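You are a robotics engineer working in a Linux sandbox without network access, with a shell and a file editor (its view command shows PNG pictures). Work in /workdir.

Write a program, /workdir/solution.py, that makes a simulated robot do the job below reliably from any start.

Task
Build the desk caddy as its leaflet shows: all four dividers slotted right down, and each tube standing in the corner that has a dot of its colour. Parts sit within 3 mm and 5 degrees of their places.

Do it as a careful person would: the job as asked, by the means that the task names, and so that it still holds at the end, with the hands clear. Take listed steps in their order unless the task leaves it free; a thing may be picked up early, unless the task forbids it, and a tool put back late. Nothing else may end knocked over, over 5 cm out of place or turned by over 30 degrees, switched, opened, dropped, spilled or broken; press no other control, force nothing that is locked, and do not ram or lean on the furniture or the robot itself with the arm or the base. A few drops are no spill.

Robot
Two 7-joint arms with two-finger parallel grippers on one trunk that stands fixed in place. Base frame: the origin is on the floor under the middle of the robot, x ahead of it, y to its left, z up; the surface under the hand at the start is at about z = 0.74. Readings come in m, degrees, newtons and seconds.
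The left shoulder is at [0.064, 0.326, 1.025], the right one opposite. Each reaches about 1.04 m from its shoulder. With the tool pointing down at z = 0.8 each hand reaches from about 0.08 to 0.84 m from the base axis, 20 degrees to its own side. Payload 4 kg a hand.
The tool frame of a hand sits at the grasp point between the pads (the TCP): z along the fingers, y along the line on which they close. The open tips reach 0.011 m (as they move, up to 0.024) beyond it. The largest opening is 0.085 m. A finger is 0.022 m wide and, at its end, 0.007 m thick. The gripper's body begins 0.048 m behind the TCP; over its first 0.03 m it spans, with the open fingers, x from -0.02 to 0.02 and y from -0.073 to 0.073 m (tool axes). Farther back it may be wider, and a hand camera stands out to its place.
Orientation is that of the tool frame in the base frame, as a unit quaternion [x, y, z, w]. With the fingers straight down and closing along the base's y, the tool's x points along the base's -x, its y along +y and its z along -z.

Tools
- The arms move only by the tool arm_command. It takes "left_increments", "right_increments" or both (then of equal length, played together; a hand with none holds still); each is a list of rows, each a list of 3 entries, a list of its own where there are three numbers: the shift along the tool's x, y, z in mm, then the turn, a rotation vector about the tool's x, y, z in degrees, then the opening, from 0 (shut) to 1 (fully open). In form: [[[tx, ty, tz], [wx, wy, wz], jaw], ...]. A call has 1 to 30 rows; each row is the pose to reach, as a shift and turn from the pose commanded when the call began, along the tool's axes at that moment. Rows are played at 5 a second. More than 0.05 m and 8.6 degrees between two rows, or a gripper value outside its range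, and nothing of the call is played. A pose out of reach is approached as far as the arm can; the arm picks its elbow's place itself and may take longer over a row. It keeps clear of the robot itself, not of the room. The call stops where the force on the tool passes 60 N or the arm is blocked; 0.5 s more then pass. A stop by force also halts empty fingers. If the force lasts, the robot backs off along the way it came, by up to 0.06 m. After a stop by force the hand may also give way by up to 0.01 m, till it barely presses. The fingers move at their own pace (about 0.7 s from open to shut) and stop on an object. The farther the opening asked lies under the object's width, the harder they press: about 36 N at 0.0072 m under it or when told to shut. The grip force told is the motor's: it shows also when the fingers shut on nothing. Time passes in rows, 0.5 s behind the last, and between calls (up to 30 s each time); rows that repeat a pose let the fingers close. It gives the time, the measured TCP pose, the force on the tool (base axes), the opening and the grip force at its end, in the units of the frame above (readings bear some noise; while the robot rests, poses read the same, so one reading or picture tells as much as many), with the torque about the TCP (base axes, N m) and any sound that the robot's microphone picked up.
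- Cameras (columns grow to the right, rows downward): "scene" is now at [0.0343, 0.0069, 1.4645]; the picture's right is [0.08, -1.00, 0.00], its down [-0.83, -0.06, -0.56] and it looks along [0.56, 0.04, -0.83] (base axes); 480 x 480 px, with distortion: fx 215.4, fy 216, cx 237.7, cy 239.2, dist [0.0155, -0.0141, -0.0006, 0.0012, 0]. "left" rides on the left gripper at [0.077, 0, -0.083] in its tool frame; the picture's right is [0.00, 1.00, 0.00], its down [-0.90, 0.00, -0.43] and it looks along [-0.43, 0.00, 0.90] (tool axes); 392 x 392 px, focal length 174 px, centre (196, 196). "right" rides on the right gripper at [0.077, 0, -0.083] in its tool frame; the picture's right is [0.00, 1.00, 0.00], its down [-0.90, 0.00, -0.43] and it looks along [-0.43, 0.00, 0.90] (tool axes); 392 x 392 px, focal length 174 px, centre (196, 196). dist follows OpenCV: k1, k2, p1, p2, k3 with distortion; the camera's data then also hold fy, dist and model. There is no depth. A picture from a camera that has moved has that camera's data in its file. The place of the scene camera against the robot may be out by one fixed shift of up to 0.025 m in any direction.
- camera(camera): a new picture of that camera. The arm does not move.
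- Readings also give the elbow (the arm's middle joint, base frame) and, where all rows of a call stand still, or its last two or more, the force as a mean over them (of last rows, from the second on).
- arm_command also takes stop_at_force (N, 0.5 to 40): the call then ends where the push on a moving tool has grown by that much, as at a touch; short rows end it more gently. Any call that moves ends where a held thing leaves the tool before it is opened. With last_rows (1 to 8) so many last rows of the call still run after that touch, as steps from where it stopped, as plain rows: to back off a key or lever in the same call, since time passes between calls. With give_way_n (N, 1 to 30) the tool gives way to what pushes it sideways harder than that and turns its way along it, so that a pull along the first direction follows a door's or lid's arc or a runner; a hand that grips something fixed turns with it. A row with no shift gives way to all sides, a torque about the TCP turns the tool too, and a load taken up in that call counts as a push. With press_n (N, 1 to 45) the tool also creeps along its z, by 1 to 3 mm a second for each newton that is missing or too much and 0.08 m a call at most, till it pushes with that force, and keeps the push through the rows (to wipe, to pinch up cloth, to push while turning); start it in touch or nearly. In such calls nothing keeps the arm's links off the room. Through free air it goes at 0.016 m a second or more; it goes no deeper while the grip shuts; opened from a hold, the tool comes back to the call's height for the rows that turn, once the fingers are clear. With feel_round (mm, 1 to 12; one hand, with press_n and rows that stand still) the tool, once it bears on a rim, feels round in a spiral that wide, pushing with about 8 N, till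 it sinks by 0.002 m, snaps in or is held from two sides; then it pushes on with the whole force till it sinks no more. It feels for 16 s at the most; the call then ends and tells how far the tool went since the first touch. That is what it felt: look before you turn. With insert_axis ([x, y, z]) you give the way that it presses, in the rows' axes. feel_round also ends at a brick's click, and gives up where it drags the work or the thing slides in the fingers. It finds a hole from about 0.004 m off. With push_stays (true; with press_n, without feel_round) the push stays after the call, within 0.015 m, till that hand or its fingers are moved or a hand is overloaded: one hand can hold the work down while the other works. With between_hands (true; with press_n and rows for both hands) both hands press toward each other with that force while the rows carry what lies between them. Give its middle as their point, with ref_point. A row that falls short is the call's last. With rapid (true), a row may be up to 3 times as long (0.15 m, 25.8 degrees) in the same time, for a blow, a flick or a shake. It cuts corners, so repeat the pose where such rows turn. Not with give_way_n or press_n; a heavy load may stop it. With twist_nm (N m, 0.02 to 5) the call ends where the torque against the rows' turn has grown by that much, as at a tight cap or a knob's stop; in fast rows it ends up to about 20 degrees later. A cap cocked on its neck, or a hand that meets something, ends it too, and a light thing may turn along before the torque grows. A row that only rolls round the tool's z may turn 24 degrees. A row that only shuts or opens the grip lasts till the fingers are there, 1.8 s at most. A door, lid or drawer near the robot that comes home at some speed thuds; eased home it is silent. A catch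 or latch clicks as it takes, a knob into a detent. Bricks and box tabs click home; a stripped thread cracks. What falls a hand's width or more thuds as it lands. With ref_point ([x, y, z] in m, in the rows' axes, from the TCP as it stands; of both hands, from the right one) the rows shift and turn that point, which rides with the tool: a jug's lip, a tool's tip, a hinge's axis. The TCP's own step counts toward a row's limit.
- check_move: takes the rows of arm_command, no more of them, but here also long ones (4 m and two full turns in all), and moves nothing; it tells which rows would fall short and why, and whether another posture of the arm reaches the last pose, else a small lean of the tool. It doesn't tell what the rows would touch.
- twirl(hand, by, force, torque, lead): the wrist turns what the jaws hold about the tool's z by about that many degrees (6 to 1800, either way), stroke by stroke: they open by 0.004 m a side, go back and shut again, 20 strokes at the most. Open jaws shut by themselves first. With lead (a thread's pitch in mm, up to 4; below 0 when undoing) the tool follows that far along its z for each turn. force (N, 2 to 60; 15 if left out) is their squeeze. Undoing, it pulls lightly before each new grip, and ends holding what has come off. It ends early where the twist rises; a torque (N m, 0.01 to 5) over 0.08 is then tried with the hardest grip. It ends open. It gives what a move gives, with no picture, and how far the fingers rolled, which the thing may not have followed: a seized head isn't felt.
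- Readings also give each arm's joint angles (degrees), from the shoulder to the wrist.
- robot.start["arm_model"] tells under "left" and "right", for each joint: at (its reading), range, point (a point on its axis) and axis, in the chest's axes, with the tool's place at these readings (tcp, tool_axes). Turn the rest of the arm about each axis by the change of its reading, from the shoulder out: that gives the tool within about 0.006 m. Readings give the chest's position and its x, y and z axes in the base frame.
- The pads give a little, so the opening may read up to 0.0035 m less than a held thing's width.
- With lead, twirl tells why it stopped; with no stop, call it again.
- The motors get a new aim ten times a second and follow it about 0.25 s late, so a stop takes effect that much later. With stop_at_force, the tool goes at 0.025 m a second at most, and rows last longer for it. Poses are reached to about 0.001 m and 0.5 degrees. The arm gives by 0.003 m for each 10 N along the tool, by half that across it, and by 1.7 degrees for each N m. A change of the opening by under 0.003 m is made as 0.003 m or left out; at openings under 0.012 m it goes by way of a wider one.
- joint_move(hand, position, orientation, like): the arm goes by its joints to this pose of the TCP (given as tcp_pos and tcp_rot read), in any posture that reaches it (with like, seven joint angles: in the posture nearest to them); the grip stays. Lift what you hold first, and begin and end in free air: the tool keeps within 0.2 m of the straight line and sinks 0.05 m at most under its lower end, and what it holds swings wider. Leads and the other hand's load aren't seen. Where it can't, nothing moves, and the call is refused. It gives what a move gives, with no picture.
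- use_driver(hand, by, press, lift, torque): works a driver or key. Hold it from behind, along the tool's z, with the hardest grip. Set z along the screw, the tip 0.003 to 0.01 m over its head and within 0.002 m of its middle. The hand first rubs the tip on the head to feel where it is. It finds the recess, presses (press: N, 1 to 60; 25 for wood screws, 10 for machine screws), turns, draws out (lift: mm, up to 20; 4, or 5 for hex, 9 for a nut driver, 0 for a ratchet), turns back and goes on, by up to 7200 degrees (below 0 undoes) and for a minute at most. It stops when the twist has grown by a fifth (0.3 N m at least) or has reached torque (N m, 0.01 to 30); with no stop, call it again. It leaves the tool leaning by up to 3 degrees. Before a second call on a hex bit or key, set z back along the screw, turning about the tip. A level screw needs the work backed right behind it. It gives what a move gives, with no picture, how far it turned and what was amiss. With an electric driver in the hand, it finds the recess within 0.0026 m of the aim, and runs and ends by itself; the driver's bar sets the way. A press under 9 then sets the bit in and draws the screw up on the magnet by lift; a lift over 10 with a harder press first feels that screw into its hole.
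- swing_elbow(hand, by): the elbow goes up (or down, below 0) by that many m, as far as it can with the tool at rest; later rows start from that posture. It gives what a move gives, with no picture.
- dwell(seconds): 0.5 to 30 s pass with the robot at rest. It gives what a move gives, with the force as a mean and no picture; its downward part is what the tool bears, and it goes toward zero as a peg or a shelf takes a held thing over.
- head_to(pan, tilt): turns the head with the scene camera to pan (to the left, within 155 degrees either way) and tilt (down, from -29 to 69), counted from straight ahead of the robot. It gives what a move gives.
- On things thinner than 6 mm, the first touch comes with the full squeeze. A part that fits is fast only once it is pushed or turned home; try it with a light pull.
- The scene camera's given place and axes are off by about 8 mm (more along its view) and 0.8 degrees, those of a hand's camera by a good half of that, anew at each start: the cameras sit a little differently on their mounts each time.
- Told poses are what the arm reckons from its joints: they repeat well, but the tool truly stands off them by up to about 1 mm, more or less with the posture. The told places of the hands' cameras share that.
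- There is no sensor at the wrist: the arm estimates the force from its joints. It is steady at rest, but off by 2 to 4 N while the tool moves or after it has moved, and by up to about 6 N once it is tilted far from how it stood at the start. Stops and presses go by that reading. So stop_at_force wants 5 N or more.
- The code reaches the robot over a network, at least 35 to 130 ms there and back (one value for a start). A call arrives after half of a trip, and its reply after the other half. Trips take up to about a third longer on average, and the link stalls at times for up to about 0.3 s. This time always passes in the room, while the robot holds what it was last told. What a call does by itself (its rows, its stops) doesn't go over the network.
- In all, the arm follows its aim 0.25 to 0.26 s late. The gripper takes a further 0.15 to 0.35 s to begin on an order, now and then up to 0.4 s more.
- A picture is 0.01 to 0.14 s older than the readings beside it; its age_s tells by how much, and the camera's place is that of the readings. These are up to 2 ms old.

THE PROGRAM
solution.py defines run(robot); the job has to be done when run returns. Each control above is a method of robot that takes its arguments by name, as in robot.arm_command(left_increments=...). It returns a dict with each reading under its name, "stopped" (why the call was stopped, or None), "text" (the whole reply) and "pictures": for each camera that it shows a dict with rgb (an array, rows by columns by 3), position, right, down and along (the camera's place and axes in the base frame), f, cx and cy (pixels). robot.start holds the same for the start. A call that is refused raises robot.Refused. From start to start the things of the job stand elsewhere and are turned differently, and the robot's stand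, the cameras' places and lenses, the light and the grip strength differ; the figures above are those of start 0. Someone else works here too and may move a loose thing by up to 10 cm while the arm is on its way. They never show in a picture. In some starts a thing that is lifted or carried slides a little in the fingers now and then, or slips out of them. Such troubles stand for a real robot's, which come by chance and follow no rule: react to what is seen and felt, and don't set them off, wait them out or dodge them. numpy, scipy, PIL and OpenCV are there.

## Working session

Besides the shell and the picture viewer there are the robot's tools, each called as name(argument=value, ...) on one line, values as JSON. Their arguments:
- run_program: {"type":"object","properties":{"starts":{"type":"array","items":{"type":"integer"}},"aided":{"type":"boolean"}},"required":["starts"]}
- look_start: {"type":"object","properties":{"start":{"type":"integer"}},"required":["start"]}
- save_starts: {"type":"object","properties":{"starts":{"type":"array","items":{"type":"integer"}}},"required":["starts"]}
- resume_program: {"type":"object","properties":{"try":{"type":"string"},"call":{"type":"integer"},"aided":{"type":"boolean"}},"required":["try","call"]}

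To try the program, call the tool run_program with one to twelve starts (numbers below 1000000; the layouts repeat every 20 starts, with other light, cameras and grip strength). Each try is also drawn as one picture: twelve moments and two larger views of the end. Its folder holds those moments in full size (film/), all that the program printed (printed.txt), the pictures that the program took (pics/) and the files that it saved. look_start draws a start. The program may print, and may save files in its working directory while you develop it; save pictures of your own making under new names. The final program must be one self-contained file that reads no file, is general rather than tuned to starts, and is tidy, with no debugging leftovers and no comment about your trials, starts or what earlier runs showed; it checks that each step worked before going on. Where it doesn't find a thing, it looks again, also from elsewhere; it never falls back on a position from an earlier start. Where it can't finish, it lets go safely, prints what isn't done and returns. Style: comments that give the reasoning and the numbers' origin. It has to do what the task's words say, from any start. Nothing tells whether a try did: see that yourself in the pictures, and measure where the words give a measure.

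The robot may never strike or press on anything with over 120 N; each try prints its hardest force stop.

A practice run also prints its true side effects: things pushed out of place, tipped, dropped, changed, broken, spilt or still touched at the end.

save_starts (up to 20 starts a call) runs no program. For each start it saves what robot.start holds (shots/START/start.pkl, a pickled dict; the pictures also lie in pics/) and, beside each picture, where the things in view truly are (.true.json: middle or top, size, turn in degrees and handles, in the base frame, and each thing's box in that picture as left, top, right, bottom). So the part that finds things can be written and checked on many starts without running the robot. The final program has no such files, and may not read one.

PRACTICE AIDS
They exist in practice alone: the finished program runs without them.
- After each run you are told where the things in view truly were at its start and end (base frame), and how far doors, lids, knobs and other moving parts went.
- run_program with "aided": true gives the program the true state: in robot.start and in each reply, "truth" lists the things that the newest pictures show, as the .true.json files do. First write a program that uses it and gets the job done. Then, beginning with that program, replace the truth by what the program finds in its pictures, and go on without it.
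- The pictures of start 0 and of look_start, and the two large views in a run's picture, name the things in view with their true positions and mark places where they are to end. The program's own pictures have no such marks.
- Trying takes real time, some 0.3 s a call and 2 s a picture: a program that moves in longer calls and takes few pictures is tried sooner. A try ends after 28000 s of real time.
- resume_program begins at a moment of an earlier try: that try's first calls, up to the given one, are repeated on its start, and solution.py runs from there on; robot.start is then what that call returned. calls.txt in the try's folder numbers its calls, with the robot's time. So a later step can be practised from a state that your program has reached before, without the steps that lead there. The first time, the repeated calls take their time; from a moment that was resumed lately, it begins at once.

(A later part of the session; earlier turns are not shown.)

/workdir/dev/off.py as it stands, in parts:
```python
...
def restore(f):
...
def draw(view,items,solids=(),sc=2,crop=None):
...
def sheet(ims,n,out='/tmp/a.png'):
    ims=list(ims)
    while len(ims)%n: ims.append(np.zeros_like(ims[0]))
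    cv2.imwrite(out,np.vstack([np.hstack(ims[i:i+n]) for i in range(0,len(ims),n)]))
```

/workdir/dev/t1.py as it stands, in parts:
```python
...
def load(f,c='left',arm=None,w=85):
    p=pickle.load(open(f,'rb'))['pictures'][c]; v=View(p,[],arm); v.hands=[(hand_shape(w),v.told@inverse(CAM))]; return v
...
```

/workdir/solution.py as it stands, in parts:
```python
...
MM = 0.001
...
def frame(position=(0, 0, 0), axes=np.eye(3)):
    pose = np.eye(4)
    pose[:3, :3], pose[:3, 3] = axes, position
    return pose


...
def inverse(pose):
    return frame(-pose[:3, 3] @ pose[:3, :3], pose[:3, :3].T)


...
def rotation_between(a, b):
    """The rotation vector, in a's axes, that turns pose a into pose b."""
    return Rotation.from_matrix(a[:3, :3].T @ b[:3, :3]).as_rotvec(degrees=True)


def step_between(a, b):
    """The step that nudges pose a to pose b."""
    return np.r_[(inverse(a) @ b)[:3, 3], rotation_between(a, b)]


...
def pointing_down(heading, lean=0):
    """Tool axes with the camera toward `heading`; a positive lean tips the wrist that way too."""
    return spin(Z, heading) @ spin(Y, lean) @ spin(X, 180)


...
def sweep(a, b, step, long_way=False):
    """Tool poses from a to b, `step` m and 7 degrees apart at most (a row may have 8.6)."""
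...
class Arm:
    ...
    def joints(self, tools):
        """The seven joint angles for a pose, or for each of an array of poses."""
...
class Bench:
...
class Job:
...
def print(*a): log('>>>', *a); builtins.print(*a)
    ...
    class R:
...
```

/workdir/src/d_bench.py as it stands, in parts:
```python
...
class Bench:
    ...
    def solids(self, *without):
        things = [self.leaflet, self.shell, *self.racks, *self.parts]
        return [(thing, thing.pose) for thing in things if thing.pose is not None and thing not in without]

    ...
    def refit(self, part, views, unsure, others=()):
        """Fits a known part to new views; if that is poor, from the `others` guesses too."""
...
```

```bash
cd /workdir; tail -n +14 runs/013_start5/log.txt | cut -c1-200; echo; tail -n +14 runs/013_start0/log.txt | cut -c1-200
```

```text
  103    9 PLAN short divider 1 left  cost 0.0 [391.6 353.8 793.3] h90 tilt(-0,0) insert [501.7  45.4 797.5] h0 tilt(0,0)
  113   10     watch right [501.1 -95.5 854.1] h60 tilt(35,-20) eye [   0.8  -139.12  146.16]
  118   10     refit fetch d02 short divider 1 m 0.90 n 72 [ 0.  -0.1  0.   0.1 -0.  -0.1] err [-0.5 -0.2 -0.2] rel [-0.1  0.  -0.2] yaw -90.0 tilt 0 (fit 89.8 0.6)
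  123   10     shut True 0.0033 21.2 [-0.9, -0.8, 1.1]
  134   10     refit line_up d03 short divider 1 m 0.91 n 137 [ 0.2 -0.4  0.1  0.2 -0.1 -0.1] err [0.1 0.1 0.3] rel [0.5 0.3 0.3] yaw -180.0 tilt 0 (fit -0.0 0.3)
  146   10     lower True from [-0.1  0. ] to [ 0.  -0.5  0.7] [0.0, -1.4, 0.9] [0.09, -0.01, 0.0] q [ 36.  45.   5.  89.  -4.  47. -29.]
  151   10     refit inspect d04 short divider 1 m 0.93 n 111 [ 0.3 -0.2 -3.7 -0.3 -0.   0.7] err [ 0.1 -1.1 -3. ] rel [ 0.4 -0.9 -3. ] yaw -180.0 tilt 0 (fit 0.7 0.1)
  151   10 >>> Setback: the short divider 1 isn't right in its place
  151   11 PLAN short divider 1 left  cost 0.2 [507.2  45.  793.7] h1 tilt(-0,20) insert [506.8  45.4 796.6] h0 tilt(-0,20)
  154   11     refit fetch d05 short divider 1 m 0.84 n 68 [-0.  -0.1 -0.   0.1  0.   0.4] err [ 0.1 -1.2 -3. ] rel [ 0.4 -1.  -3. ] yaw -180.0 tilt 0 (fit 1.1 0.1)
  158   11     shut True 0.0033 21.9 [0.2, -0.4, 0.7]
  164   11     refit line_up d06 short divider 1 m 0.86 n 140 [-0.5  0.8  3.1  0.3 -0.1 -1. ] err [-0.4  1.1 -0.2] rel [-1.1  0.3 -0.2] yaw -180.0 tilt 0 (fit -0.8 0.4)
  167   11     refit line_up d07 short divider 1 m 0.91 n 140 [ 0.4 -0.1  0.2 -0.1 -0.2 -0. ] err [-0.4  1.   0.1] rel [-1.1  0.2  0.1] yaw -179.0 tilt 1 (fit 0.2 0.4)
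  175   11     lower True from [0.1 0. ] to [ 0.4 -0.4  0.4] [-0.7, -0.7, 1.4] [0.19, -0.21, -0.09] q [ 27.  58.   0.  64. -10.  76. -24.]
  181   11     refit inspect d08 short divider 1 m 0.93 n 133 [-0.3  0.5 -0.5 -0.3  0.7  0.1] err [-0.1  1.4 -0.1] rel [-0.8 -0.4 -0.1] yaw -179.0 tilt 0 (fit 0.2 0.8)
  181   12 PLAN short divider 2 left  cost 0.0 [451.3 354.1 793.6] h90 tilt(-0,-0) insert [501.6  93.8 797.5] h0 tilt(0,0)
  183   12     watch right [500.9 -47.2 854.3] h60 tilt(35,-20) eye [   0.76 -139.22  146.66]
  188   12     refit fetch d09 short divider 2 m 0.90 n 72 [ 0.  -0.1 -0.   0.4 -0.  -0.2] err [-0.6  0.1  0.1] rel [-1.2 -1.7  0.1] yaw -90.0 tilt 0 (fit 89.8 0.4)
  192   12     shut True 0.0033 21.6 [-0.4, -0.4, 2.0]
  201   12     refit line_up d10 short divider 2 m 0.91 n 139 [ 1.   0.9  0.4 -0.   0.  -0.8] err [-0.   0.7  0.7] rel [-0.6 -1.1  0.7] yaw 180.0 tilt 0 (fit -0.9 0.2)
  210   12     lower True from [0.  0.1] to [-0.1 -0.2  0.9] [1.3, -0.9, 2.3] [0.01, 0.17, 0.01] q [ 30.  42.   3.  94.  -3.  44. -26.]
  215   12     refit inspect d11 short divider 2 m 0.89 n 84 [ 0.2 -0.2 -3.9  0.6  0.2  0. ] err [ 0.7  0.4 -3. ] rel [ 0.1 -0.4 -3. ] yaw -179.0 tilt 0 (fit -0.1 0.8)
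  215   12 >>> Setback: the short divider 2 isn't right in its place
  215   13 PLAN short divider 2 left  cost 0.2 [507.   93.1 793.5] h0 tilt(1,20) insert [506.8  93.8 796.6] h0 tilt(-0,20)
  218   13     refit fetch d12 short divider 2 m 0.89 n 68 [-0.1 -0.8  0.1  0.1  0.2  1. ] err [ 0.6 -0.4 -2.9] rel [-0.  -1.2 -2.9] yaw -179.0 tilt 0 (fit 0.9 1.0)
  223   13     shut True 0.0033 21.9 [0.8, -0.1, 1.4]
  229   13     refit line_up d13 short divider 2 m 0.83 n 140 [ 0.1  1.4  3.9  0.5 -0.4 -0.9] err [ 0.6  2.1 -0.1] rel [-0.   0.3 -0.1] yaw -180.0 tilt 0 (fit -0.7 0.7)
  232   14     refit line_up d14 short divider 2 m 0.91 n 139 [ 0.1  0.   0.4 -0.2  0.2  0.2] err [0.8 1.7 0.3] rel [ 0.1 -0.   0.3] yaw -179.0 tilt 1 (fit 0.4 0.4)
  242   14     lower True from [0.3 0.1] to [ 0.2 -0.2  0.8] [0.4, 0.1, 2.1] [-0.09, -0.08, 0.11] q [ 22.  55.  -0.  70.  -8.  73. -20.]
  247   14     refit inspect d15 short divider 2 m 0.90 n 131 [-0.4  0.1 -0.3 -0.2  1.4  0.3] err [0.6 1.5 0.5] rel [-0.1 -0.3  0.5] yaw -179.0 tilt 0 (fit 0.7 1.3)
  247   15 PLAN short divider 3 left  cost 0.0 [511.2 354.2 793.9] h90 tilt(0,-0) insert [501.6 142.2 797.5] h0 tilt(0,0)
  250   15     watch right [500.7   1.4 854.3] h60 tilt(35,-20) eye [   0.53 -139.02  146.76]
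  255   15     refit fetch d16 short divider 3 m 0.90 n 72 [ 0.1  0.7 -0.1  0.5  0.1  0.1] err [-1.4  0.3  0.2] rel [-2.  -1.5  0.2] yaw -90.0 tilt 0 (fit 90.2 0.5)
  260   15     shut True 0.0033 22.1 [-0.3, -0.7, 1.0]
  269   15     refit line_up d17 short divider 3 m 0.92 n 132 [ 1.6  1.6  0.5 -0.1  0.2 -0.6] err [1.7 2.2 0.1] rel [1.  0.4 0.1] yaw -180.0 tilt 0 (fit -0.5 0.2)
  277   15     lower True from [ 0.2 -0.2] to [0.6 0.  0.9] [-1.4, -2.0, 1.3] [0.3, -0.11, -0.08] q [ 25.  40.   2.  99.  -2.  40. -22.]
  282   15     refit inspect d18 short divider 3 m 0.93 n 111 [-0.7 -0.3 -4.3  0.2  0.  -0.3] err [ 0.5  0.8 -3.4] rel [ 0.8 -1.  -3.4] yaw -179.0 tilt 0 (fit -0.3 0.2)
  282   15 >>> Setback: the short divider 3 isn't right in its place
  282   16 PLAN short divider 3 left  cost 0.2 [506.6 141.8 793.2] h-0 tilt(0,20) insert [506.7 142.2 796.6] h0 tilt(-0,20)
  286   16     refit fetch d19 short divider 3 m 0.82 n 68 [ 0.  -1.6 -0.   0.8  0.1  1.2] err [ 0.5 -0.7 -3.4] rel [ 0.9 -2.5 -3.4] yaw -179.0 tilt 0 (fit 1.0 1.0)
  290   16     shut True 0.0033 21.5 [-0.1, -1.2, 1.9]
  296   16     refit line_up d20 short divider 3 m 0.89 n 141 [0.7 0.9 4.3 0.5 1.5 0.8] err [1.  0.7 0.9] rel [ 1.3 -1.1  0.9] yaw -180.0 tilt 0 (fit 0.9 1.7)
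  299   16     refit line_up d21 short divider 3 m 0.90 n 148 [-0.3 -0.4  0.4 -0.2  0.2  0.2] err [1.2 0.7 1.1] rel [ 1.6 -1.1  1.1] yaw 180.0 tilt 2 (fit 0.5 0.3)
  307   16     lower True from [0.2 0. ] to [ 0.4 -0.2  1.9] [-0.2, -2.0, 0.9] [0.28, -0.14, -0.04] q [ 18.  52.  -1.  77.  -6.  69. -15.]
  313   17     refit inspect d22 short divider 3 m 0.87 n 110 [-0.1  0.1 -5.2  0.9  0.4  0.3] err [ 0.8  1.1 -3.3] rel [ 0.2  0.3 -3.3] yaw 179.0 tilt 0 (fit 0.5 1.1)
  313   17 >>> Setback: the short divider 3 isn't right in its place
  313   17 PLAN short divider 3 left  cost 1.2 [478.1 141.5 794.5] h0 tilt(1,1) insert [477.6 142.2 797.5] h0 tilt(0,0)
  315   17     watch right [500.7   1.3 854.4] h60 tilt(35,-20) eye [   0.53 -139.12  146.76]
  317   17     refit fetch d23 short divider 3 m 0.84 n 72 [ 0.1 -2.  -0.  -0.5  0.  -1. ] err [ 1.  -0.9 -3.4] rel [ 0.3 -1.7 -3.4] yaw 179.0 tilt 0 (fit -0.6 0.8)
  322   17     shut True 0.0033 21.8 [-0.3, -1.5, 1.5]
  327   17     refit line_up d24 short divider 3 m 0.80 n 143 [-0.3  1.8  3.2  0.7 -0.4  1.2] err [ 0.2  2.3 -1.1] rel [-0.4  0.5 -1.1] yaw -180.0 tilt 1 (fit 1.3 0.8)
  331   18     refit line_up d25 short divider 3 m 0.91 n 142 [-0.   0.4  0.6 -0.6 -0.2  0.1] err [ 0.3  2.2 -0.6] rel [-0.3  0.4 -0.6] yaw 179.0 tilt 1 (fit 0.3 0.9)
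  339   18     lower True from [ 0.1 -0.2] to [ 0.4 -0.5  0.5] [-0.9, -0.3, 2.3] [0.05, -0.01, -0.01] q [ 25.  39.   1. 102.  -2.  39. -22.]
  344   18     refit inspect d26 short divider 3 m 0.87 n 87 [-0.  -0.1 -3.1  0.8  0.8  0.1] err [ 0.9  1.8 -2.6] rel [ 0.2 -1.  -2.6] yaw 179.0 tilt 0 (fit 0.4 1.3)
  344   18 >>> Setback: the short divider 3 isn't right in its place
  344   18 PLAN short divider 3 left  cost 1.2 [526.3 141.6 794.5] h0 tilt(1,1) insert [525.6 142.2 797.5] h0 tilt(0,0)
  346   18     watch right [500.7   1.3 854.4] h60 tilt(35,-20) eye [   0.53 -139.12  146.86]
  346   18    shell moved d27 [501.6  93.8 749.    0.    0.    0.1] [500.6  90.2 749.    0.    0.   -0.7] err [-0.4 -0.8  0. ] rel [0. 0. 0.] yaw -91.0 tilt 0 (fit -0.7 0.0)
  349   18     refit fetch d28 short divider 3 m 0.83 n 45 [ 0.1 -1.8 -0.  -0.3  0.  -1.2] err [ 1.  -0.  -2.7] rel [ 1.4  0.7 -2.7] yaw 179.0 tilt 0 (fit -0.8 1.1)
  353   19     shut True 0.0033 22.0 [-0.3, -1.7, 2.3]
  360   19     refit line_up d29 short divider 3 m 0.89 n 156 [-1.6 -1.1  2.7  0.1 -0.8  0.3] err [-1.6 -0.6 -0.6] rel [-1.1  0.2 -0.6] yaw 179.0 tilt 1 (fit -0.5 0.8)
  363   19     refit line_up d30 short divider 3 m 0.89 n 156 [-0.1  0.1  0.1 -0.2 -0.1  0. ] err [-1.6 -1.2 -0.4] rel [-1.1 -0.4 -0.4] yaw 179.0 tilt 0 (fit -0.5 0.2)
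  372   19     lower True from [0.1 0. ] to [0.7 0.2 0.3] [-1.2, -0.1, 2.0] [0.15, -0.06, 0.04] q [ 23.  44.   1.  92.  -2.  45. -20.]
  377   19     refit inspect d31 short divider 3 m 0.86 n 110 [-0.3  0.1 -3.7  1.   1.1  0.5] err [-1.4 -1.2 -3.5] rel [ 0.  -0.4 -3.5] yaw 179.0 tilt 0 (fit -0.1 1.4)
  377   19 >>> Setback: the short divider 3 isn't right in its place
  377   20 PLAN short divider 3 right  cost 0.0 [502.  138.4 794. ] h180 tilt(1,1) insert [501.2 138.6 797.5] h179 tilt(0,0)
  382   20     watch left [497.5 279.6 854.5] h-60 tilt(-35,-20) eye [ -0.43 135.35 145.13]
  388   20     refit fetch d32 short divider 3 m 0.83 n 40 [-0.2 -0.8  0.2  1.1 -0.1 -1.1] err [-1.2 -0.3 -3.3] rel [ 0.2  0.4 -3.3] yaw 179.0 tilt 0 (fit 178.8 1.1)
  393   20     shut True 0.0033 22.1 [-1.4, 0.2, 0.3]
  398   20     refit line_up d33 short divider 3 m 0.87 n 139 [ 1.2  0.5  4.1 -0.1  0.8  0.1] err [-1.7 -0.5  0.4] rel [-0.3  0.3  0.4] yaw 179.0 tilt 1 (fit 179.3 0.5)
  402   21     refit line_up d34 short divider 3 m 0.89 n 139 [-0.2  0.4  0.1 -0.1  0.1 -0. ] err [-1.9  0.2  0.9] rel [-0.4  0.9  0.9] yaw 179.0 tilt 0 (fit 179.3 0.2)
  413   21     lower True from [-0.9 -0.8] to [-0.5 -0.3  0.8] [-0.6, -2.1, 1.4] [0.27, -0.23, 0.16] q [ 42.  60. -13.  55.  12.  66. 127.]
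  418   21     refit inspect d35 short divider 3 m 0.85 n 139 [-0.2 -0.1 -0.3  0.2  0.2  0.3] err [-2.  -0.6  0.5] rel [-0.6 -0.8  0.5] yaw 179.0 tilt 0 (fit 179.6 0.5)
  418   21 PLAN long divider left  cost 0.0 [583.8 353.9 844.8] h90 tilt(0,-2) insert [500.6  90.2 848.5] h-91 tilt(0,0)
  422   21     watch right [418.3  90.1 947. ] h180 tilt(0,-40) eye [-194.14    0.36  141.12]
  428   21     refit fetch d36 long divider m 0.94 n 200 [-0.1  0.9 -0.  -0.   0.  -0.7] err [-0.8 -0.1 -0.3] rel [ 0.6 -0.4 -0.3] yaw -90.0 tilt 2 (fit 89.2 1.8)
  433   21     shut True 0.0036 21.6 [0.9, -0.8, 0.9]
  437   21     watch right [418.3  90.1 946.9] h180 tilt(-0,-40) eye [-194.14    0.36  141.22]
  444   22     refit line_up d37 long divider m 0.91 n 420 [ 1.1  0.5  0.1 -0.5  0.2  0.4] err [-1.4  0.5 -0.8] rel [ 0.   0.3 -0.8] yaw -91.0 tilt 0 (fit 89.8 0.5)
  453   22     lower True from [-0.2 -0.1] to [ 0.2 -0.2  0.2] [0.4, -1.3, 2.2] [0.12, 0.09, -0.01] q [  38.   39.   15.   91.  -12.   53. -107.]
  459   22     refit inspect d38 long divider m 0.94 n 407 [ 0.4  0.2  0.1  0.   0.1 -0.3] err [-0.5  1.4 -0.2] rel [-0.   1.2 -0.2] yaw -91.0 tilt 0 (fit 89.0 0.2)
  459   23 PLAN yellow tube left  cost 0.4 [ 668.1 -185.2  765.8] h2 tilt(2,-46) insert [522.3  11.9 846.2] h-106 tilt(43,-12)
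  466   26     watch right [401.4  16.3 874.4] h180 tilt(0,-50) eye [-235.09    0.42   49.74]
  472   26     refit fetch d39 yellow tube m 0.88 n 76 [-0.3 -0.6  0.4 -0.5 -0.3  0. ] err [-0.6 -0.2  0.3] rel [-0.2 -0.4  0.3] yaw -88.0 tilt 90 (fit -177.7 90.9)
  473   26 >>> Setback: the left hand was held up: out of reach
  479   27 PLAN yellow tube left  cost 0.0 [ 687.3 -184.8  766.9] h2 tilt(1,-31) insert [518.9  12.5 826.5] h-136 tilt(42,-43)
  486   28    no route left [ 340.2  320.  1060.2] h0 tilt(0,-0) [ 659.1 -185.7  814.1] h2 tilt(1,-31) d40
  486   28 >>> Setback: the left hand finds no clear way
  486   29 PLAN yellow tube left  cost 0.0 [ 687.3 -184.8  766.9] h-178 tilt(1,-31) insert [518.9  12.5 826.5] h44 tilt(42,-43)
  494   31     watch right [488.7  80.1 977.2] h-60 tilt(-0,0) eye [  0.43  -5.04 239.67]
  497   32    no route left [ 340.2  320.  1060.2] h0 tilt(0,-0) [ 659.1 -185.7  814.1] h-178 tilt(1,-31) d41
  497   32 >>> Setback: the left hand finds no clear way
  497   33 PLAN yellow tube left  cost 0.4 [ 669.3 -185.4  766.6] h-178 tilt(1,-31) insert [518.9  12.5 844.5] h44 tilt(42,-43)
  507   36     watch right [489.1  79.8 977.6] h-60 tilt(-0,0) eye [  1.83  -5.15 241.07]
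  510   37    no route left [ 340.2  320.  1060.2] h0 tilt(0,-0) [ 641.1 -186.3  813.8] h-178 tilt(1,-31) d42
  510   37 >>> Setback: the left hand finds no clear way
  510   38 PLAN yellow tube left  cost 0.4 [ 667.7 -185.5  765.3] h2 tilt(2,-46) insert [522.3  11.9 846.2] h-106 tilt(43,-12)
  516   39     watch right [360.4 -24.9 883.1] h-15 tilt(-10,-39) eye [-160.18  -44.6   174.98]
  519   40    no route left [ 340.2  320.  1060.2] h0 tilt(0,-0) [ 628.2 -186.8  803.6] h2 tilt(2,-46) d43
  519   40 >>> Setback: the left hand finds no clear way
  519   41 PLAN yellow tube left  cost 0.0 [ 687.3 -184.8  766.9] h2 tilt(1,-31) insert [518.9  12.5 826.5] h-136 tilt(42,-43)
  528   42     watch right [536.3  66.1 948.2] h-105 tilt(10,-3) eye [-10.51 -37.   196.82]
  532   43    no route left [ 340.2  320.  1060.2] h0 tilt(0,-0) [ 659.1 -185.7  814.1] h2 tilt(1,-31) d44
  532   43 >>> Setback: the left hand finds no clear way
  532   43 >>> Not in place: yellow tube, blue tube, purple tube, green tube
  532   43 end

  100    9 PLAN short divider 1 left  cost 0.0 [493.4 354.3 793.5] h90 tilt(-0,0) insert [603.1  44.7 797.5] h-0 tilt(0,0)
  110   10     watch right [602.2 -96.3 854.2] h60 tilt(35,-20) eye [   0.3  -133.88  134.97]
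  115   10     refit fetch d02 short divider 1 m 0.87 n 72 [ 0.1  0.5 -0.   0.2 -0.2 -0.5] err [ 0.7  0.4 -0. ] rel [-0.4  1.3 -0. ] yaw -90.0 tilt 0 (fit 89.3 0.5)
  119   10     shut True 0.0037 31.0 [-0.2, 0.8, 0.8]
  131   10     refit line_up d03 short divider 1 m 0.89 n 143 [ 0.8 -0.4  0.1  0.6  0.2  0. ] err [ 1.2 -0.5 -0.8] rel [ 0.1  0.4 -0.8] yaw -180.0 tilt 0 (fit 0.1 0.8)
  140   10     lower True from [0.2 0.1] to [ 0.6 -0.1  0.2] [0.7, 0.8, 1.6] [-0.1, 0.35, 0.1] q [ 33.  55.  12.  67. -12.  59. -20.]
  145   10     refit inspect d04 short divider 1 m 0.91 n 144 [-0.4 -1.   0.5 -0.5 -0.8 -0.6] err [ 1.2 -1.3  0.6] rel [ 0.1 -0.4  0.6] yaw -180.0 tilt 0 (fit -0.5 0.8)
  145   11 PLAN short divider 2 left  cost 0.0 [553.3 354.4 793.9] h90 tilt(0,1) insert [603.1  93.1 797.5] h-0 tilt(0,0)
  148   11     watch right [569.5 -38.4 840.4] h75 tilt(48,-13) eye [ -40.1  -140.94  121.09]
  153   11     refit fetch d05 short divider 2 m 0.86 n 72 [ 0.1  0.5 -0.1  0.1 -0.  -0.2] err [0.6 0.5 0.3] rel [-0.5  1.4  0.3] yaw -90.0 tilt 0 (fit 89.6 0.6)
  157   11     shut True 0.0032 31.9 [-0.5, 0.3, 0.1]
  167   11     refit line_up d06 short divider 2 m 0.91 n 145 [ 1.3 -0.3  0.5  0.9 -0.4 -0.2] err [ 0.5 -0.  -0.2] rel [-0.6  0.9 -0.2] yaw -180.0 tilt 0 (fit 0.1 1.0)
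  178   11     lower True from [-0.5 -0.1] to [0.5 0.3 0.4] [0.3, 1.8, -0.5] [-0.21, 0.06, 0.14] q [ 28.  52.  10.  73. -11.  56. -16.]
  183   12     refit inspect d07 short divider 2 m 0.84 n 132 [-1.2 -0.9 -0.2  0.5 -1.4 -0.1] err [ 1.4 -1.5  0.2] rel [ 0.3 -0.6  0.2] yaw -179.0 tilt 0 (fit 0.1 1.6)
  183   12 PLAN short divider 3 left  cost 0.0 [613.1 354.1 794. ] h90 tilt(0,-0) insert [603.2 141.5 797.5] h-0 tilt(0,0)
  186   12     watch right [569.4  10.2 840. ] h75 tilt(48,-13) eye [ -40.37 -140.72  120.4 ]
  190   12     refit fetch d08 short divider 3 m 0.85 n 72 [ 0.1  0.4 -0.   0.  -0.  -0.2] err [0.8 0.2 0.5] rel [-0.4  1.1  0.5] yaw -90.0 tilt 0 (fit 89.7 0.2)
  194   12     shut True 0.0037 32.0 [-0.3, 1.0, -0.2]
  202   13     refit line_up d09 short divider 3 m 0.92 n 144 [ 2.2 -0.2 -0.1  0.6  0.1 -0.4] err [ 1.8  0.4 -0.2] rel [ 0.7  1.3 -0.2] yaw -180.0 tilt 0 (fit 0.1 0.8)
  212   13     lower True from [-0.3 -0. ] to [ 0.4 -0.  -0.1] [0.6, 0.8, 2.4] [-0.06, 0.26, 0.31] q [ 24.  50.  10.  77. -10.  54. -12.]
  217   13     refit inspect d10 short divider 3 m 0.84 n 123 [ 0.3 -0.1 -1.   1.2 -2.7  0.2] err [ 1.9  0.5 -1.1] rel [ 0.7  0.4 -1.1] yaw -180.0 tilt 0 (fit 0.1 3.1)
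  217   13 PLAN long divider left  cost 0.0 [685.1 353.6 844.8] h90 tilt(0,-2) insert [603.1  93.1 848.5] h-90 tilt(0,0)
  229   13     watch right [467.   93.2 840.4] h-0 tilt(-0,-50) eye [-146.83    3.12  121.32]
  235   13     refit fetch d11 long divider m 0.94 n 202 [ 0.2  1.2 -0.2 -0.  -0.2 -0.5] err [ 0.4 -0.1 -0.4] rel [-0.7 -0.2 -0.4] yaw -90.0 tilt 2 (fit 89.3 2.2)
  238   13     shut True 0.0037 31.9 [0.7, 1.1, 1.7]
  242   13     watch right [467.   93.3 840.4] h-0 tilt(-0,-50) eye [-146.83    3.12  121.32]
  249   14     refit line_up d12 long divider m 0.93 n 405 [-0.5 -0.1  1.6  0.2 -0.1 -0.4] err [ 0.  -0.2  0.3] rel [-1.1 -0.3  0.3] yaw -90.0 tilt 0 (fit 89.5 0.0)
  258   14     lower True from [ 0.2 -0.1] to [ 0.8 -0.3  1.1] [-0.3, 2.0, 1.7] [-0.19, 0.14, 0.12] q [ 38.  50.  30.  70. -25.  65. -97.]
  264   14     refit inspect d13 long divider m 0.92 n 397 [ 0.5 -0.1 -0.9 -0.4  0.3  0.1] err [ 1.  -0.6 -0.3] rel [ 0.9 -0.7 -0.3] yaw -90.0 tilt 0 (fit 90.1 0.4)
  264   15 PLAN yellow tube right  cost 1.0 [ 669.9 -332.5  768.5] h87 tilt(-45,3) insert [628.7  15.  846.2] h105 tilt(43,12)
  268   15     watch left [602.7  64.  901.8] h120 tilt(-17,-10) eye [-72.94 125.33 128.69]
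  276   16     refit fetch d14 yellow tube m 0.48 n 39 [-0.2 -0.2 -1.9  0.3 -0.  -0. ] err [-0.2 -2.9  1.8] rel [-0.3 -3.1  1.8] yaw -3.0 tilt 90 (fit 86.7 89.6)
  281   16     shut True 0.0412 10.6 [-0.1, -2.1, 0.5]
  293   16     refit line_up d15 yellow tube m 0.88 n 89 [ 2.2  0.7  3.1  0.   0.5 -0. ] err [-0.9 -1.3 -0. ] rel [-1.  -1.4 -0. ] yaw 84.0 tilt 180 (fit 104.7 0.3)
  296   17     refit line_up d16 yellow tube m 0.88 n 89 [-0.1 -0.3 -0.3  0.   0.   0. ] err [ 0.1 -0.7  0.6] rel [ 0.  -0.8  0.6] yaw 84.0 tilt 180 (fit 104.7 0.3)
  307   17     lower True from [ 0.2 -0.1] to [0.4 0.1 0.5] [0.9, 1.6, -1.3] [-0.11, 0.02, 0.28] q [ -4.  68. -41.  58.  -9.  60.  95.]
  312   17     refit inspect d17 yellow tube m 0.85 n 99 [ 0.5  0.8 -0.1  0.4 -0.   0. ] err [-1.3 -1.  -0. ] rel [-1.4 -0.1 -0. ] yaw 84.0 tilt 180 (fit 104.7 0.4)
  312   17 PLAN blue tube right  cost 0.0 [687.1 -70.9 826.8] h22 tilt(6,-14) insert [625.9 164.2 830.2] h45 tilt(11,-11)
  319   18     watch left [487.1 164.3 854.1] h30 tilt(20,-35) eye [-134.63    2.58  140.18]
  324   18     refit fetch d18 blue tube m 0.72 n 24 [-0.1  0.   1.2  0.1  0.  -0. ] err [ 0.9 -1.1  1.3] rel [ 0.8 -0.2  1.3] yaw 122.0 tilt 0 (fit 22.0 0.2)
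  330   18     shut True 0.0407 13.0 [-0.6, 1.0, -0.2]
  338   18     refit line_up d19 blue tube m 0.83 n 136 [ 0.5  0.7 -1.3  0.1 -0.  -0. ] err [ 0.2 -0.7  0.1] rel [0.1 0.2 0.1] yaw 146.0 tilt 0 (fit 45.1 0.2)
  349   18     lower True from [-0.3  0.1] to [0.  0.2 0.3] [-1.1, 1.0, -0.6] [-0.12, -0.2, -0.05] q [40. 62. -3. 46.  2. 58.  4.]
  355   19     refit inspect d20 blue tube m 0.74 n 132 [-0.2 -0.7  0.3 -0.3 -0.4 -0. ] err [ 0.8 -0.8  0.1] rel [0.7 0.1 0.1] yaw 146.0 tilt 0 (fit 45.0 0.7)
  355   19 PLAN purple tube right  cost 0.0 [ 512.6 -116.2  819.4] h30 tilt(0,-0) insert [578.8  20.5 822.5] h15 tilt(0,0)
  358   19     watch left [443.1  55.  854.1] h15 tilt(10,-39) eye [-129.36   37.1   140.93]
  362   20     refit fetch d21 purple tube m 0.72 n 64 [ 0.6  0.   1.7 -0.3  0.7  0. ] err [ 1.2 -0.7  2.1] rel [1.1 0.2 2.1] yaw 24.0 tilt 0 (fit 29.7 0.5)
  368   20     shut True 0.0412 13.1 [-0.3, 0.1, -0.1]
  374   20     refit line_up d22 purple tube m 0.82 n 141 [-1.4  0.6 -1.7 -0.5 -0.8  0. ] err [-1.2 -0.3 -0.5] rel [-1.3  0.5 -0.5] yaw 10.0 tilt 1 (fit 15.1 1.0)
  383   20     lower True from [-0.2  0.3] to [0.  0.6 0.2] [-1.1, 0.8, -0.4] [-0.11, -0.06, -0.07] q [ 34.  55.   2.  59.  -3.  66. -17.]
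  388   20     refit inspect d23 purple tube m 0.67 n 89 [-0.8 -0.1  0.5  0.2  0.4 -0. ] err [-1.  -1.2  0.2] rel [-1.1 -0.3  0.2] yaw 10.0 tilt 0 (fit 15.1 0.6)
  388   21 PLAN green tube right  cost 0.0 [ 581.  -246.6  820. ] h49 tilt(12,-10) insert [576.9 165.7 822.2] h-0 tilt(-0,-15)
  398   22     watch left [482.  266.8 853.8] h-75 tilt(-39,-10) eye [-94.45  95.14 140.43]
  401   22     refit fetch d24 green tube m 0.75 n 24 [0.3 0.2 0.5 0.1 0.4 0. ] err [ 0.4 -0.6  1.8] rel [0.3 0.3 1.8] yaw -132.0 tilt 0 (fit 49.2 0.4)
  406   22     shut True 0.0416 13.7 [0.1, 2.7, 1.1]
  418   22     refit line_up d25 green tube m 0.83 n 109 [-0.5  0.9 -0.2 -0.5 -0.6 -0. ] err [-0.1 -0.4 -0.2] rel [-0.3  0.5 -0.2] yaw 179.0 tilt 1 (fit -0.1 0.7)
  426   22     lower True from [-0.3 -0.1] to [0.6 1.  0.8] [-1.8, -0.1, -0.3] [0.1, -0.25, 0.12] q [ 53.  60.  13.  50.  -2.  59. -47.]
  432   22     refit inspect d26 green tube m 0.71 n 82 [ 0.1  0.   0.1 -0.1 -0.3  0. ] err [ 0.8 -0.1  0.4] rel [0.7 0.7 0.4] yaw 179.0 tilt 0 (fit -0.1 0.5)
  448   23     refit inspect d27 short divider 1 m 0.89 n 133 [-0.2  0.5  0.4  0.6  1.   0.6] err [-1.  -0.7  1. ] rel [-1.1  0.1  1. ] yaw -180.0 tilt 0 (fit 0.1 0.3)
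  448   23     refit inspect  short divider 2 m 0.70 n 94 [ 0.8 -0.5 -4.   0.9 -0.1 -0.3] err [ 0.3 -1.9 -3.8] rel [ 0.2 -1.  -3.8] yaw -180.0 tilt 0 (fit -0.2 2.1)
  448   23     refit inspect  short divider 3 m 0.82 n 153 [ 0.3  1.   1.1 -1.4  1.  -1. ] err [1.1 0.5 0.1] rel [1.  1.3 0.1] yaw -180.0 tilt 0 (fit -0.9 1.7)
  448   23     refit inspect  long divider m 0.85 n 657 [ 0.2  0.5  0.8  0.4 -0.4  0.2] err [-0.5 -0.4  0.5] rel [-0.6  0.5  0.5] yaw -90.0 tilt 0 (fit 90.3 0.2)
  448   23     refit inspect  yellow tube m 0.80 n 228 [-0.4 -0.5  0.2 -0.6  0.3  0. ] err [-0.7 -1.2  0.2] rel [-0.8 -0.4  0.2] yaw 84.0 tilt 180 (fit 104.7 0.2)
  448   23     refit inspect  blue tube m 0.73 n 250 [-0.4  0.2  0.3  0.2  0.5 -0. ] err [ 0.4 -0.9  0.4] rel [ 0.3 -0.   0.4] yaw 146.0 tilt 0 (fit 45.0 0.2)
  448   23     refit inspect  purple tube m 0.65 n 185 [ 0.3  0.5 -0.2  0.8 -0.1  0. ] err [-1.8 -0.7 -0. ] rel [-1.9  0.2 -0. ] yaw 10.0 tilt 0 (fit 15.1 1.1)
  448   23     refit inspect  green tube m 0.74 n 158 [-0.5 -0.8  0.  -1.4  0.9  0. ] err [ 0.3 -0.9  0.4] rel [ 0.2 -0.1  0.4] yaw 179.0 tilt 0 (fit -0.2 1.5)
  448   24 PLAN short divider 2 left  cost 2.3 [575.9  91.5 797.7] h-0 tilt(1,-12) insert [576.5  93.1 802.3] h-0 tilt(-0,-10)
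  455   24     watch right [604.5 -43.4 840.2] h90 tilt(50,0) eye [  -1.56 -148.2   120.72]
  459   24     refit fetch d28 short divider 2 m 0.60 n 21 [ 0.   1.8  0.  -0.6  0.  -1.2] err [ 0.3 -0.2 -3.8] rel [ 0.2  0.7 -3.8] yaw -180.0 tilt 0 (fit -1.4 1.7)
  463   24     shut True 0.0037 31.3 [0.7, 0.3, 1.3]
  471   25     refit line_up d29 short divider 2 m 0.82 n 110 [1.  0.7 3.1 1.  2.8 1.2] err [ 1.2  0.7 -1.9] rel [ 0.1  1.6 -1.9] yaw 180.0 tilt 2 (fit 1.0 3.2)
  474   25     refit line_up d30 short divider 2 m 0.80 n 106 [-0.1  0.2  0.2  0.5 -0.3  0. ] err [ 0.6  0.7 -1.6] rel [-0.5  1.6 -1.6] yaw 179.0 tilt 2 (fit 0.2 0.6)
  483   25     lower True from [ 0.3 -0.1] to [ 0.2 -0.1 -0.6] [-0.4, 1.0, 2.3] [-0.28, 0.15, 0.21] q [ 32.  43.   8.  94.  -3.  31. -23.]
  489   25     refit inspect d31 short divider 2 m 0.80 n 51 [-0.6 -0.7 -1.2  1.2 -0.7  0.2] err [ 0.7  0.3 -1.8] rel [-0.4 -0.8 -1.8] yaw 179.0 tilt 0 (fit 0.0 1.5)
  506   26     refit inspect d32 short divider 1 m 0.87 n 144 [-0.2  0.   0.5 -0.  -0.6 -0. ] err [1.8 0.3 1.5] rel [ 0.7 -0.8  1.5] yaw 179.0 tilt 0 (fit 0.1 0.5)
  506   26     refit inspect  short divider 2 m 0.85 n 91 [ 1.3 -0.9 -5.4 -0.5  0.5  0.2] err [ 2.1 -0.4 -7.2] rel [ 1.  -1.6 -7.2] yaw 179.0 tilt 0 (fit 0.2 0.9)
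  506   26     refit inspect  short divider 3 m 0.81 n 123 [-0.4  0.6 -1.2 -0.1  0.4  0.1] err [ 0.7  2.  -1.1] rel [-0.4  0.9 -1.1] yaw 179.0 tilt 0 (fit -0.8 1.3)
  506   26     refit inspect  long divider m 0.84 n 659 [-0.5  0.  -0.2 -0.2  0.4 -0.4] err [0.5 1.1 0.4] rel [-0.7  0.   0.4] yaw -91.0 tilt 0 (fit 89.8 0.2)
  506   26     refit inspect  yellow tube m 0.77 n 216 [ 0.2  0.3  0.4  0.  -0.1 -0. ] err [2.  1.8 0.6] rel [0.9 0.7 0.6] yaw 82.0 tilt 180 (fit 104.7 0.1)
  506   26     refit inspect  blue tube m 0.73 n 244 [ 0.2  0.4 -0.6  0.2 -0.1  0. ] err [-0.7  2.5 -0.3] rel [-1.8  1.4 -0.3] yaw 145.0 tilt 0 (fit 45.0 0.1)
  506   26     refit inspect  purple tube m 0.65 n 174 [-0.8  0.3  0.5  0.1  0.4 -0. ] err [1.4 1.4 0.4] rel [0.3 0.3 0.4] yaw 8.0 tilt 0 (fit 15.1 1.4)
  506   26     refit inspect  green tube m 0.76 n 152 [ 0.1  0.3 -0.4  0.3 -0.1  0. ] err [-0.5  0.3  0. ] rel [-1.7 -0.8  0. ] yaw 177.0 tilt 0 (fit -0.1 1.1)
  506   27 PLAN short divider 2 left  cost 2.5 [574.9  91.  794.3] h0 tilt(1,-20) insert [574.   93.1 801.6] h-0 tilt(-0,-20)
  512   27     watch right [602.3 -47.9 854.1] h60 tilt(35,-20) eye [  -0.18 -134.31  134.97]
  516   27     refit fetch d33 short divider 2 m 0.69 n 54 [-0.   0.5  0.  -0.2 -0.  -0.7] err [ 2.1  0.  -7.2] rel [ 1.  -1.1 -7.2] yaw 179.0 tilt 0 (fit -0.5 0.7)
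  520   27     shut True 0.0037 31.4 [0.2, 1.1, 1.7]
  528   28     refit line_up d34 short divider 2 m 0.80 n 131 [-0.3  1.6  6.5  1.5  0.2  0.3] err [ 1.7  1.5 -1.3] rel [ 0.6  0.4 -1.3] yaw 180.0 tilt 0 (fit -0.2 1.5)
  531   28     refit line_up d35 short divider 2 m 0.79 n 128 [-0.3 -0.3  0.   0.3  0.5 -0.3] err [ 1.   1.8 -1.7] rel [-0.1  0.7 -1.7] yaw 180.0 tilt 1 (fit -0.4 0.6)
  540   28     lower True from [ 0.  -0.1] to [ 0.1 -0.4 -0.7] [1.0, 1.1, 1.9] [-0.2, 0.28, -0.03] q [ 38.  42.  13. 102.  -1.  17. -29.]
  546   28     refit inspect d36 short divider 2 m 0.84 n 76 [-0.5 -0.7 -0.8  0.9 -0.8  0.2] err [ 0.7  1.1 -1.5] rel [-1.4 -1.1 -1.5] yaw -180.0 tilt 0 (fit 0.2 1.2)
  560   29     refit inspect d37 short divider 1 m 0.90 n 144 [ 0.3 -0.1 -0.1 -0.3 -0.4  0.4] err [1.1 1.1 1.5] rel [-1.  -1.   1.5] yaw -180.0 tilt 0 (fit 0.5 0.8)
  560   29     refit inspect  short divider 2 m 0.84 n 94 [ 1.5 -0.5 -6.5 -0.1  0.5  0.1] err [ 2.3  0.6 -8. ] rel [ 0.2 -1.5 -8. ] yaw -180.0 tilt 0 (fit 0.3 1.0)
  560   29     refit inspect  short divider 3 m 0.88 n 135 [-0.4 -0.2 -0.   0.   0.6  0.5] err [ 2.4  2.8 -1.1] rel [ 0.3  0.7 -1.1] yaw -180.0 tilt 0 (fit -0.3 0.7)
  560   29     refit inspect  long divider m 0.86 n 661 [ 0.  -0.  -0.   0.1 -0.2  0.3] err [1.5 2.1 0.3] rel [-0.6  0.   0.3] yaw -90.0 tilt 0 (fit 90.1 0.0)
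  560   29     refit inspect  yellow tube m 0.78 n 216 [-0.3 -0.4 -0.2  0.   0.   0. ] err [1.4 1.6 0.4] rel [-0.7 -0.5  0.4] yaw 84.0 tilt 180 (fit 104.7 0.1)
  560   29     refit inspect  blue tube m 0.74 n 241 [ 0.   0.5 -0.1 -0.1  0.1  0. ] err [ 2.   1.8 -0.4] rel [-0.2 -0.3 -0.4] yaw 147.0 tilt 0 (fit 45.0 0.1)
  560   29     refit inspect  purple tube m 0.66 n 178 [-0.  -0.5 -0.  -0.3  0.1  0. ] err [0.5 1.9 0.4] rel [-1.6 -0.2  0.4] yaw 10.0 tilt 0 (fit 15.1 1.3)
  560   29     refit inspect  green tube m 0.76 n 155 [-0.4  0.1 -0.2  0.1  0.2 -0. ] err [ 1.1  1.4 -0.2] rel [-1.  -0.7 -0.2] yaw 178.0 tilt 0 (fit -0.2 1.1)
  564   29 >>> Not in place: short divider 2
  564   29 end
```

```bash
cd /workdir; cat > /tmp/v.py <<'E'
exec(open('/workdir/dev/off.py').read())
b,V,d=restore('runs/013_start5/d04_inspect.pkl')
p=b.named[d['part']]
f=b.refit(p,V,p.unsure)
ims=[draw(V[1],[(p,p.pose)],b.solids(),sc=4,crop=(p.place,400)),draw(V[1],[(p,f.pose)],b.solids(),sc=4,crop=(p.place,400)),draw(V[0],[(p,f.pose)],b.solids(),sc=4,crop=(p.place,400))]
b,V,d=restore('runs/013_start0/d32_inspect.pkl')
p=b.named['short divider 2']
f=b.refit(p,V,p.unsure)
ims+=[draw(v,[(p,p.pose)],b.solids(),sc=4,crop=(p.place,400)) for v in V[:3]]
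sheet(ims,3)
E
python3 /tmp/v.py; grep -n -i -E "reach|short" runs/013_start5/calls.txt | head -5 | cut -c1-400; sed -n 345,362p runs/013_start5/calls.txt | cut -c1-250
```

```text
345 452.0 s arm_command
346 453.0 s dwell
347 454.2 s arm_command
348 456.0 s arm_command
349 456.8 s arm_command
350 457.9 s dwell
351 457.9 s camera
352 459.0 s dwell
353 459.1 s camera
354 464.7 s arm_command
355 465.8 s dwell
356 465.9 s camera
357 470.0 s arm_command
358 471.2 s arm_command
359 472.2 s dwell
360 472.3 s camera
361 473.4 s arm_command
362 478.6 s joint_move
```

View /tmp/a.png

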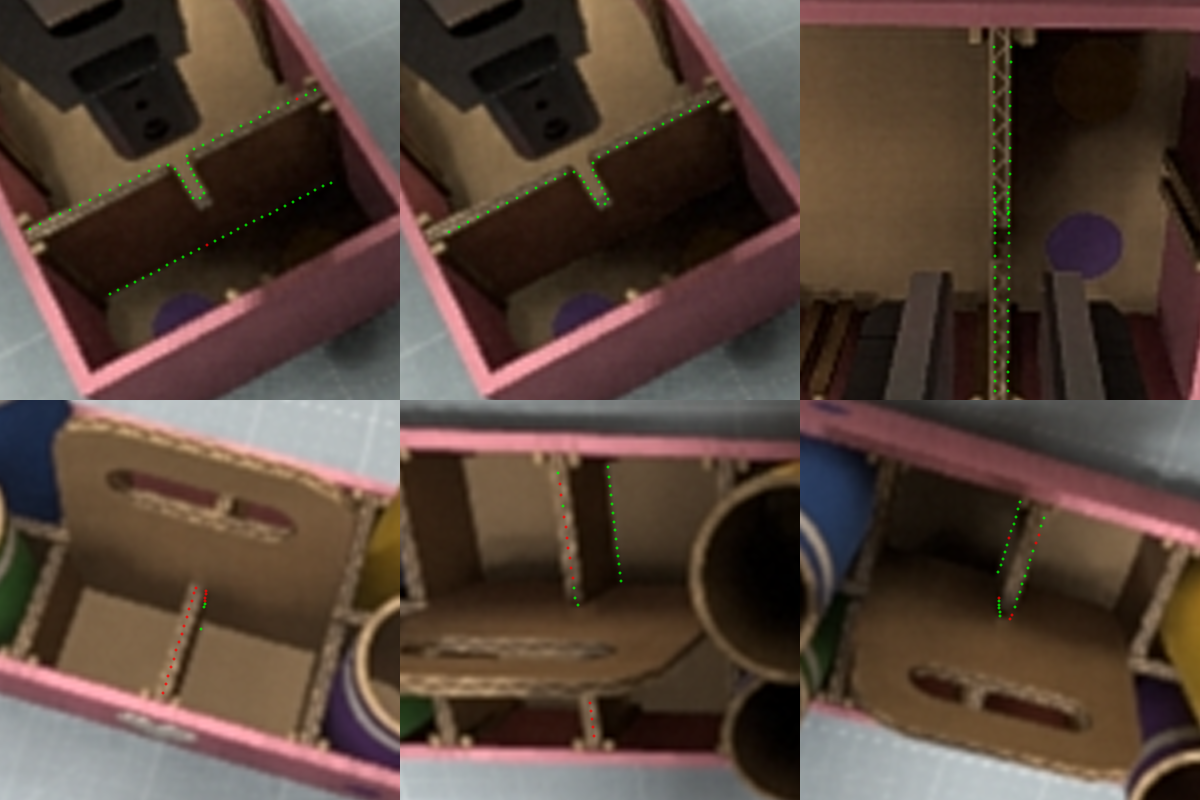

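```bash
cd /workdir; cat > /tmp/x.py <<'E'

np.set_printoptions(precision=2, suppress=True, linewidth=220)
def run(robot):
    b = Bench(robot); L, R = b.arms
    out = open('log.txt', 'w')
    def P(*a): print(*a, file=out, flush=True)
    P(robot.start['text'])
    def rows(arm, poses): return [[((inverse(arm.aim) @ p)[:3, 3] / MM).tolist(), rotation_between(arm.aim, p).tolist(), 0.8] for p in poses]
    goal = L.aim @ frame(25 * MM * Z)
    P('model', L.joints(goal), R.joints(R.aim))
    r = robot.check_move(left_increments=rows(L, [goal, goal @ frame(30 * MM * Z)])); P({k: v for k, v in r.items() if k != 'text'}); P(r['text'])
    r = robot.arm_command(left_increments=rows(L, sweep(L.aim, goal, 0.015))); P(r['text']); b.readings = r
    P(step_between(goal, L.pose))
    r = robot.dwell(seconds=1); b.readings = r
    P(step_between(goal, L.pose))
    far = [R.aim @ frame(-0.02 * Z), frame((0.4, -0.1, 0.9), R.aim[:3, :3]), frame((1.4, -0.1, 0.9), R.aim[:3, :3]), frame((0.4, -0.4, 0.9)) @ pointing_down(90)]
    r = robot.check_move(right_increments=rows(R, far)); P(r['text'])
E
cat src/*.py /tmp/x.py > solution.py; python3 - <<'E'
import pickle
s=pickle.load(open('/workdir/shots/0/start.pkl','rb'))
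for a in ('left','right'):
    print(a,[(j['at'],j['range']) for j in s['arm_model'][a]['joints']] if 'joints' in s['arm_model'][a] else s['arm_model'][a])
E
```

```text
left {'at': [136.6, -44.05, 79.54, 85.27, 44.1, 100.61, 129.08], 'range': [[-175.0, 175.0], [-126.0, 126.0], [-175.0, 175.0], [2.0, 145.0], [-175.0, 175.0], [-117.0, 117.0], [-175.0, 175.0]], 'point': [[0.06, 0.33, -0.1284], [0.0637, 0.3261, 0.0], [0.1744, 0.422, 0.1512], [0.2766, 0.5202, 0.3068], [0.4018, 0.3591, 0.3497], [0.4674, 0.2783, 0.3693], [0.4674, 0.2781, 0.2018]], 'axis': [[0.0, 0.0, -1.0], [0.6871, -0.7266, 0.0], [0.5052, 0.4777, 0.7187], [0.6382, 0.3538, -0.6838], [0.6206, -0.762, 0.185], [0.7754, 0.6315, 0.0002], [0.0008, -0.0006, -1.0]], 'slides': [False, False, False, False, False, False, False], 'tcp': [0.4675, 0.278, 0.0598], 'tool_axes': [[-1.0, -0.0014, -0.0008], [-0.0014, 1.0, -0.0006], [0.0008, -0.0006, -1.0]]}
right {'at': [4.04, 21.98, -36.89, 80.89, 13.19, 81.49, 139.17], 'range': [[-175.0, 175.0], [-126.0, 126.0], [-175.0, 175.0], [2.0, 145.0], [-175.0, 175.0], [-117.0, 117.0], [-175.0, 175.0]], 'point': [[0.06, -0.33, -0.1284], [0.0604, -0.3354, 0.0], [0.1394, -0.3362, 0.1951], [0.214, -0.3258, 0.3916], [0.366, -0.1861, 0.362], [0.4451, -0.1174, 0.3462], [0.445, -0.1175, 0.1788]], 'axis': [[0.0, 0.0, 1.0], [-0.0705, 0.9975, 0.0], [-0.3734, -0.0264, -0.9273], [-0.6116, 0.7586, 0.2247], [-0.7479, -0.647, 0.1488], [-0.6544, 0.7562, -0.0009], [0.0001, 0.0013, 1.0]], 'slides': [False, False, False, False, False, False, False], 'tcp': [0.445, -0.1177, 0.0367], 'tool_axes': [[-1.0, -0.0007, 0.0001], [-0.0007, 1.0, -0.0013], [-0.0001, -0.0013, -1.0]]}
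```

resume_program(try="013_start5", call=360)

```text
start 5: the program ran to its end; ended at 475 s after 4 calls; force stops 0; side effects: caddy purple is still touched; caddy purple does not stay where it was left; picture: runs/014_start5/film.png
truly, at the start (base frame, m): short divider middle [0.512, 0.354, 0.769], turned -90.0 degrees; short divider middle [0.452, 0.354, 0.769], turned -90.0 degrees; short divider middle [0.392, 0.354, 0.769], turned -90.0 degrees; long handle divider middle [0.585, 0.354, 0.805], turned -90.0 degrees; blue paper tube middle [0.603, -0.046, 0.804], turned 174.0 degrees; yellow paper tube middle [0.707, -0.184, 0.76], turned -88.0 degrees; green paper tube middle [0.424, -0.216, 0.789], turned -174.0 degrees; purple paper tube middle [0.483, -0.131, 0.789], turned -94.0 degrees; caddy shell middle [0.502, 0.094, 0.772], turned -90.0 degrees; desk caddy project board middle [0.462, 0.094, 0.752], turned -90.0 degrees; desk caddy leaflet middle [0.795, 0.11, 0.873], turned -82.0 degrees
truly, at the end (base frame, m): short divider middle [0.502, 0.138, 0.773], turned 179.0 degrees; short divider middle [0.501, 0.09, 0.773], turned 179.0 degrees; short divider middle [0.5, 0.041, 0.773], turned 179.0 degrees; long handle divider middle [0.501, 0.089, 0.809], turned -91.0 degrees; blue paper tube middle [0.603, -0.046, 0.804], turned 174.0 degrees; yellow paper tube middle [0.707, -0.184, 0.76], turned -88.0 degrees; green paper tube middle [0.424, -0.216, 0.789], turned -174.0 degrees; purple paper tube middle [0.562, -0.19, 0.791], turned -95.0 degrees; caddy shell middle [0.501, 0.09, 0.772], turned -91.0 degrees; desk caddy project board middle [0.462, 0.094, 0.752], turned -90.0 degrees; desk caddy leaflet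 middle [0.795, 0.11, 0.873], turned -82.0 degrees
```

```bash
cd /workdir; cat runs/014*/log.txt | cut -c1-700
```

```text
taken
model [ 55.35  67.17   0.    58.4   59.6   43.71 -98.5 ] [ 73.42  36.14   0.   121.9   87.25  47.13  28.96]
{'stopped': None, 'every row is in reach': '', 'pictures': {}}
every row is in reach
time: 473.4
left_tcp_pos: [0.642, -0.1935, 0.8045]
left_tcp_rot: [0.929, 0.014, 0.369, 0.001]
left_ft_force: [-6.6, 0.6, 23.6]
left_ft_torque: [-0.26, 2.29, 0.04]
left_grip_width: 0.0681
left_grasp_force: 0.0
left_joint angles: [61.3, 65.3, 15.7, 58.9, 36.9, 37.7, -85.3]
left_elbow: [0.2491, -0.0029, 1.1991]
right_tcp_pos: [0.4007, 0.0167, 0.8742]
right_tcp_rot: [0.0, 0.907, 0.002, 0.422]
right_ft_force: [-2.3, -0.5, 2.0]
right_ft_torque: [-0.09, -0.1, -0.13]
right_grip_width: 0.0852
right_grasp_force: 0.1
right_joint angles: [98.1, 39.6, 35.2, 123.7, 80.1, 25.8, 32.1]
right_elbow: [0.0278, -0.061, 1.3473]
left joints allow a turn about the tool's z of: [280.0, -30.0]
chest position: [-0.0005, -0.0, 1.0248]
chest axes: [[1.0, 0.0, 0.0006], [0.0, 1.0, -0.0002], [-0.0006, 0.0002, 1.0]]
head pan, tilt: [0.0, 50.0]
[ 0.01  0.01 -0.01 -0.76 -1.86 -0.18]
[ 0.01  0.01 -0.01 -0.82 -2.12 -0.33]
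right hand would fall short: row 3, 4 (row 3: the arm would meet the other arm; short by 0.992 m and 0.0 degrees; another posture of the arm reaches the last pose)
```

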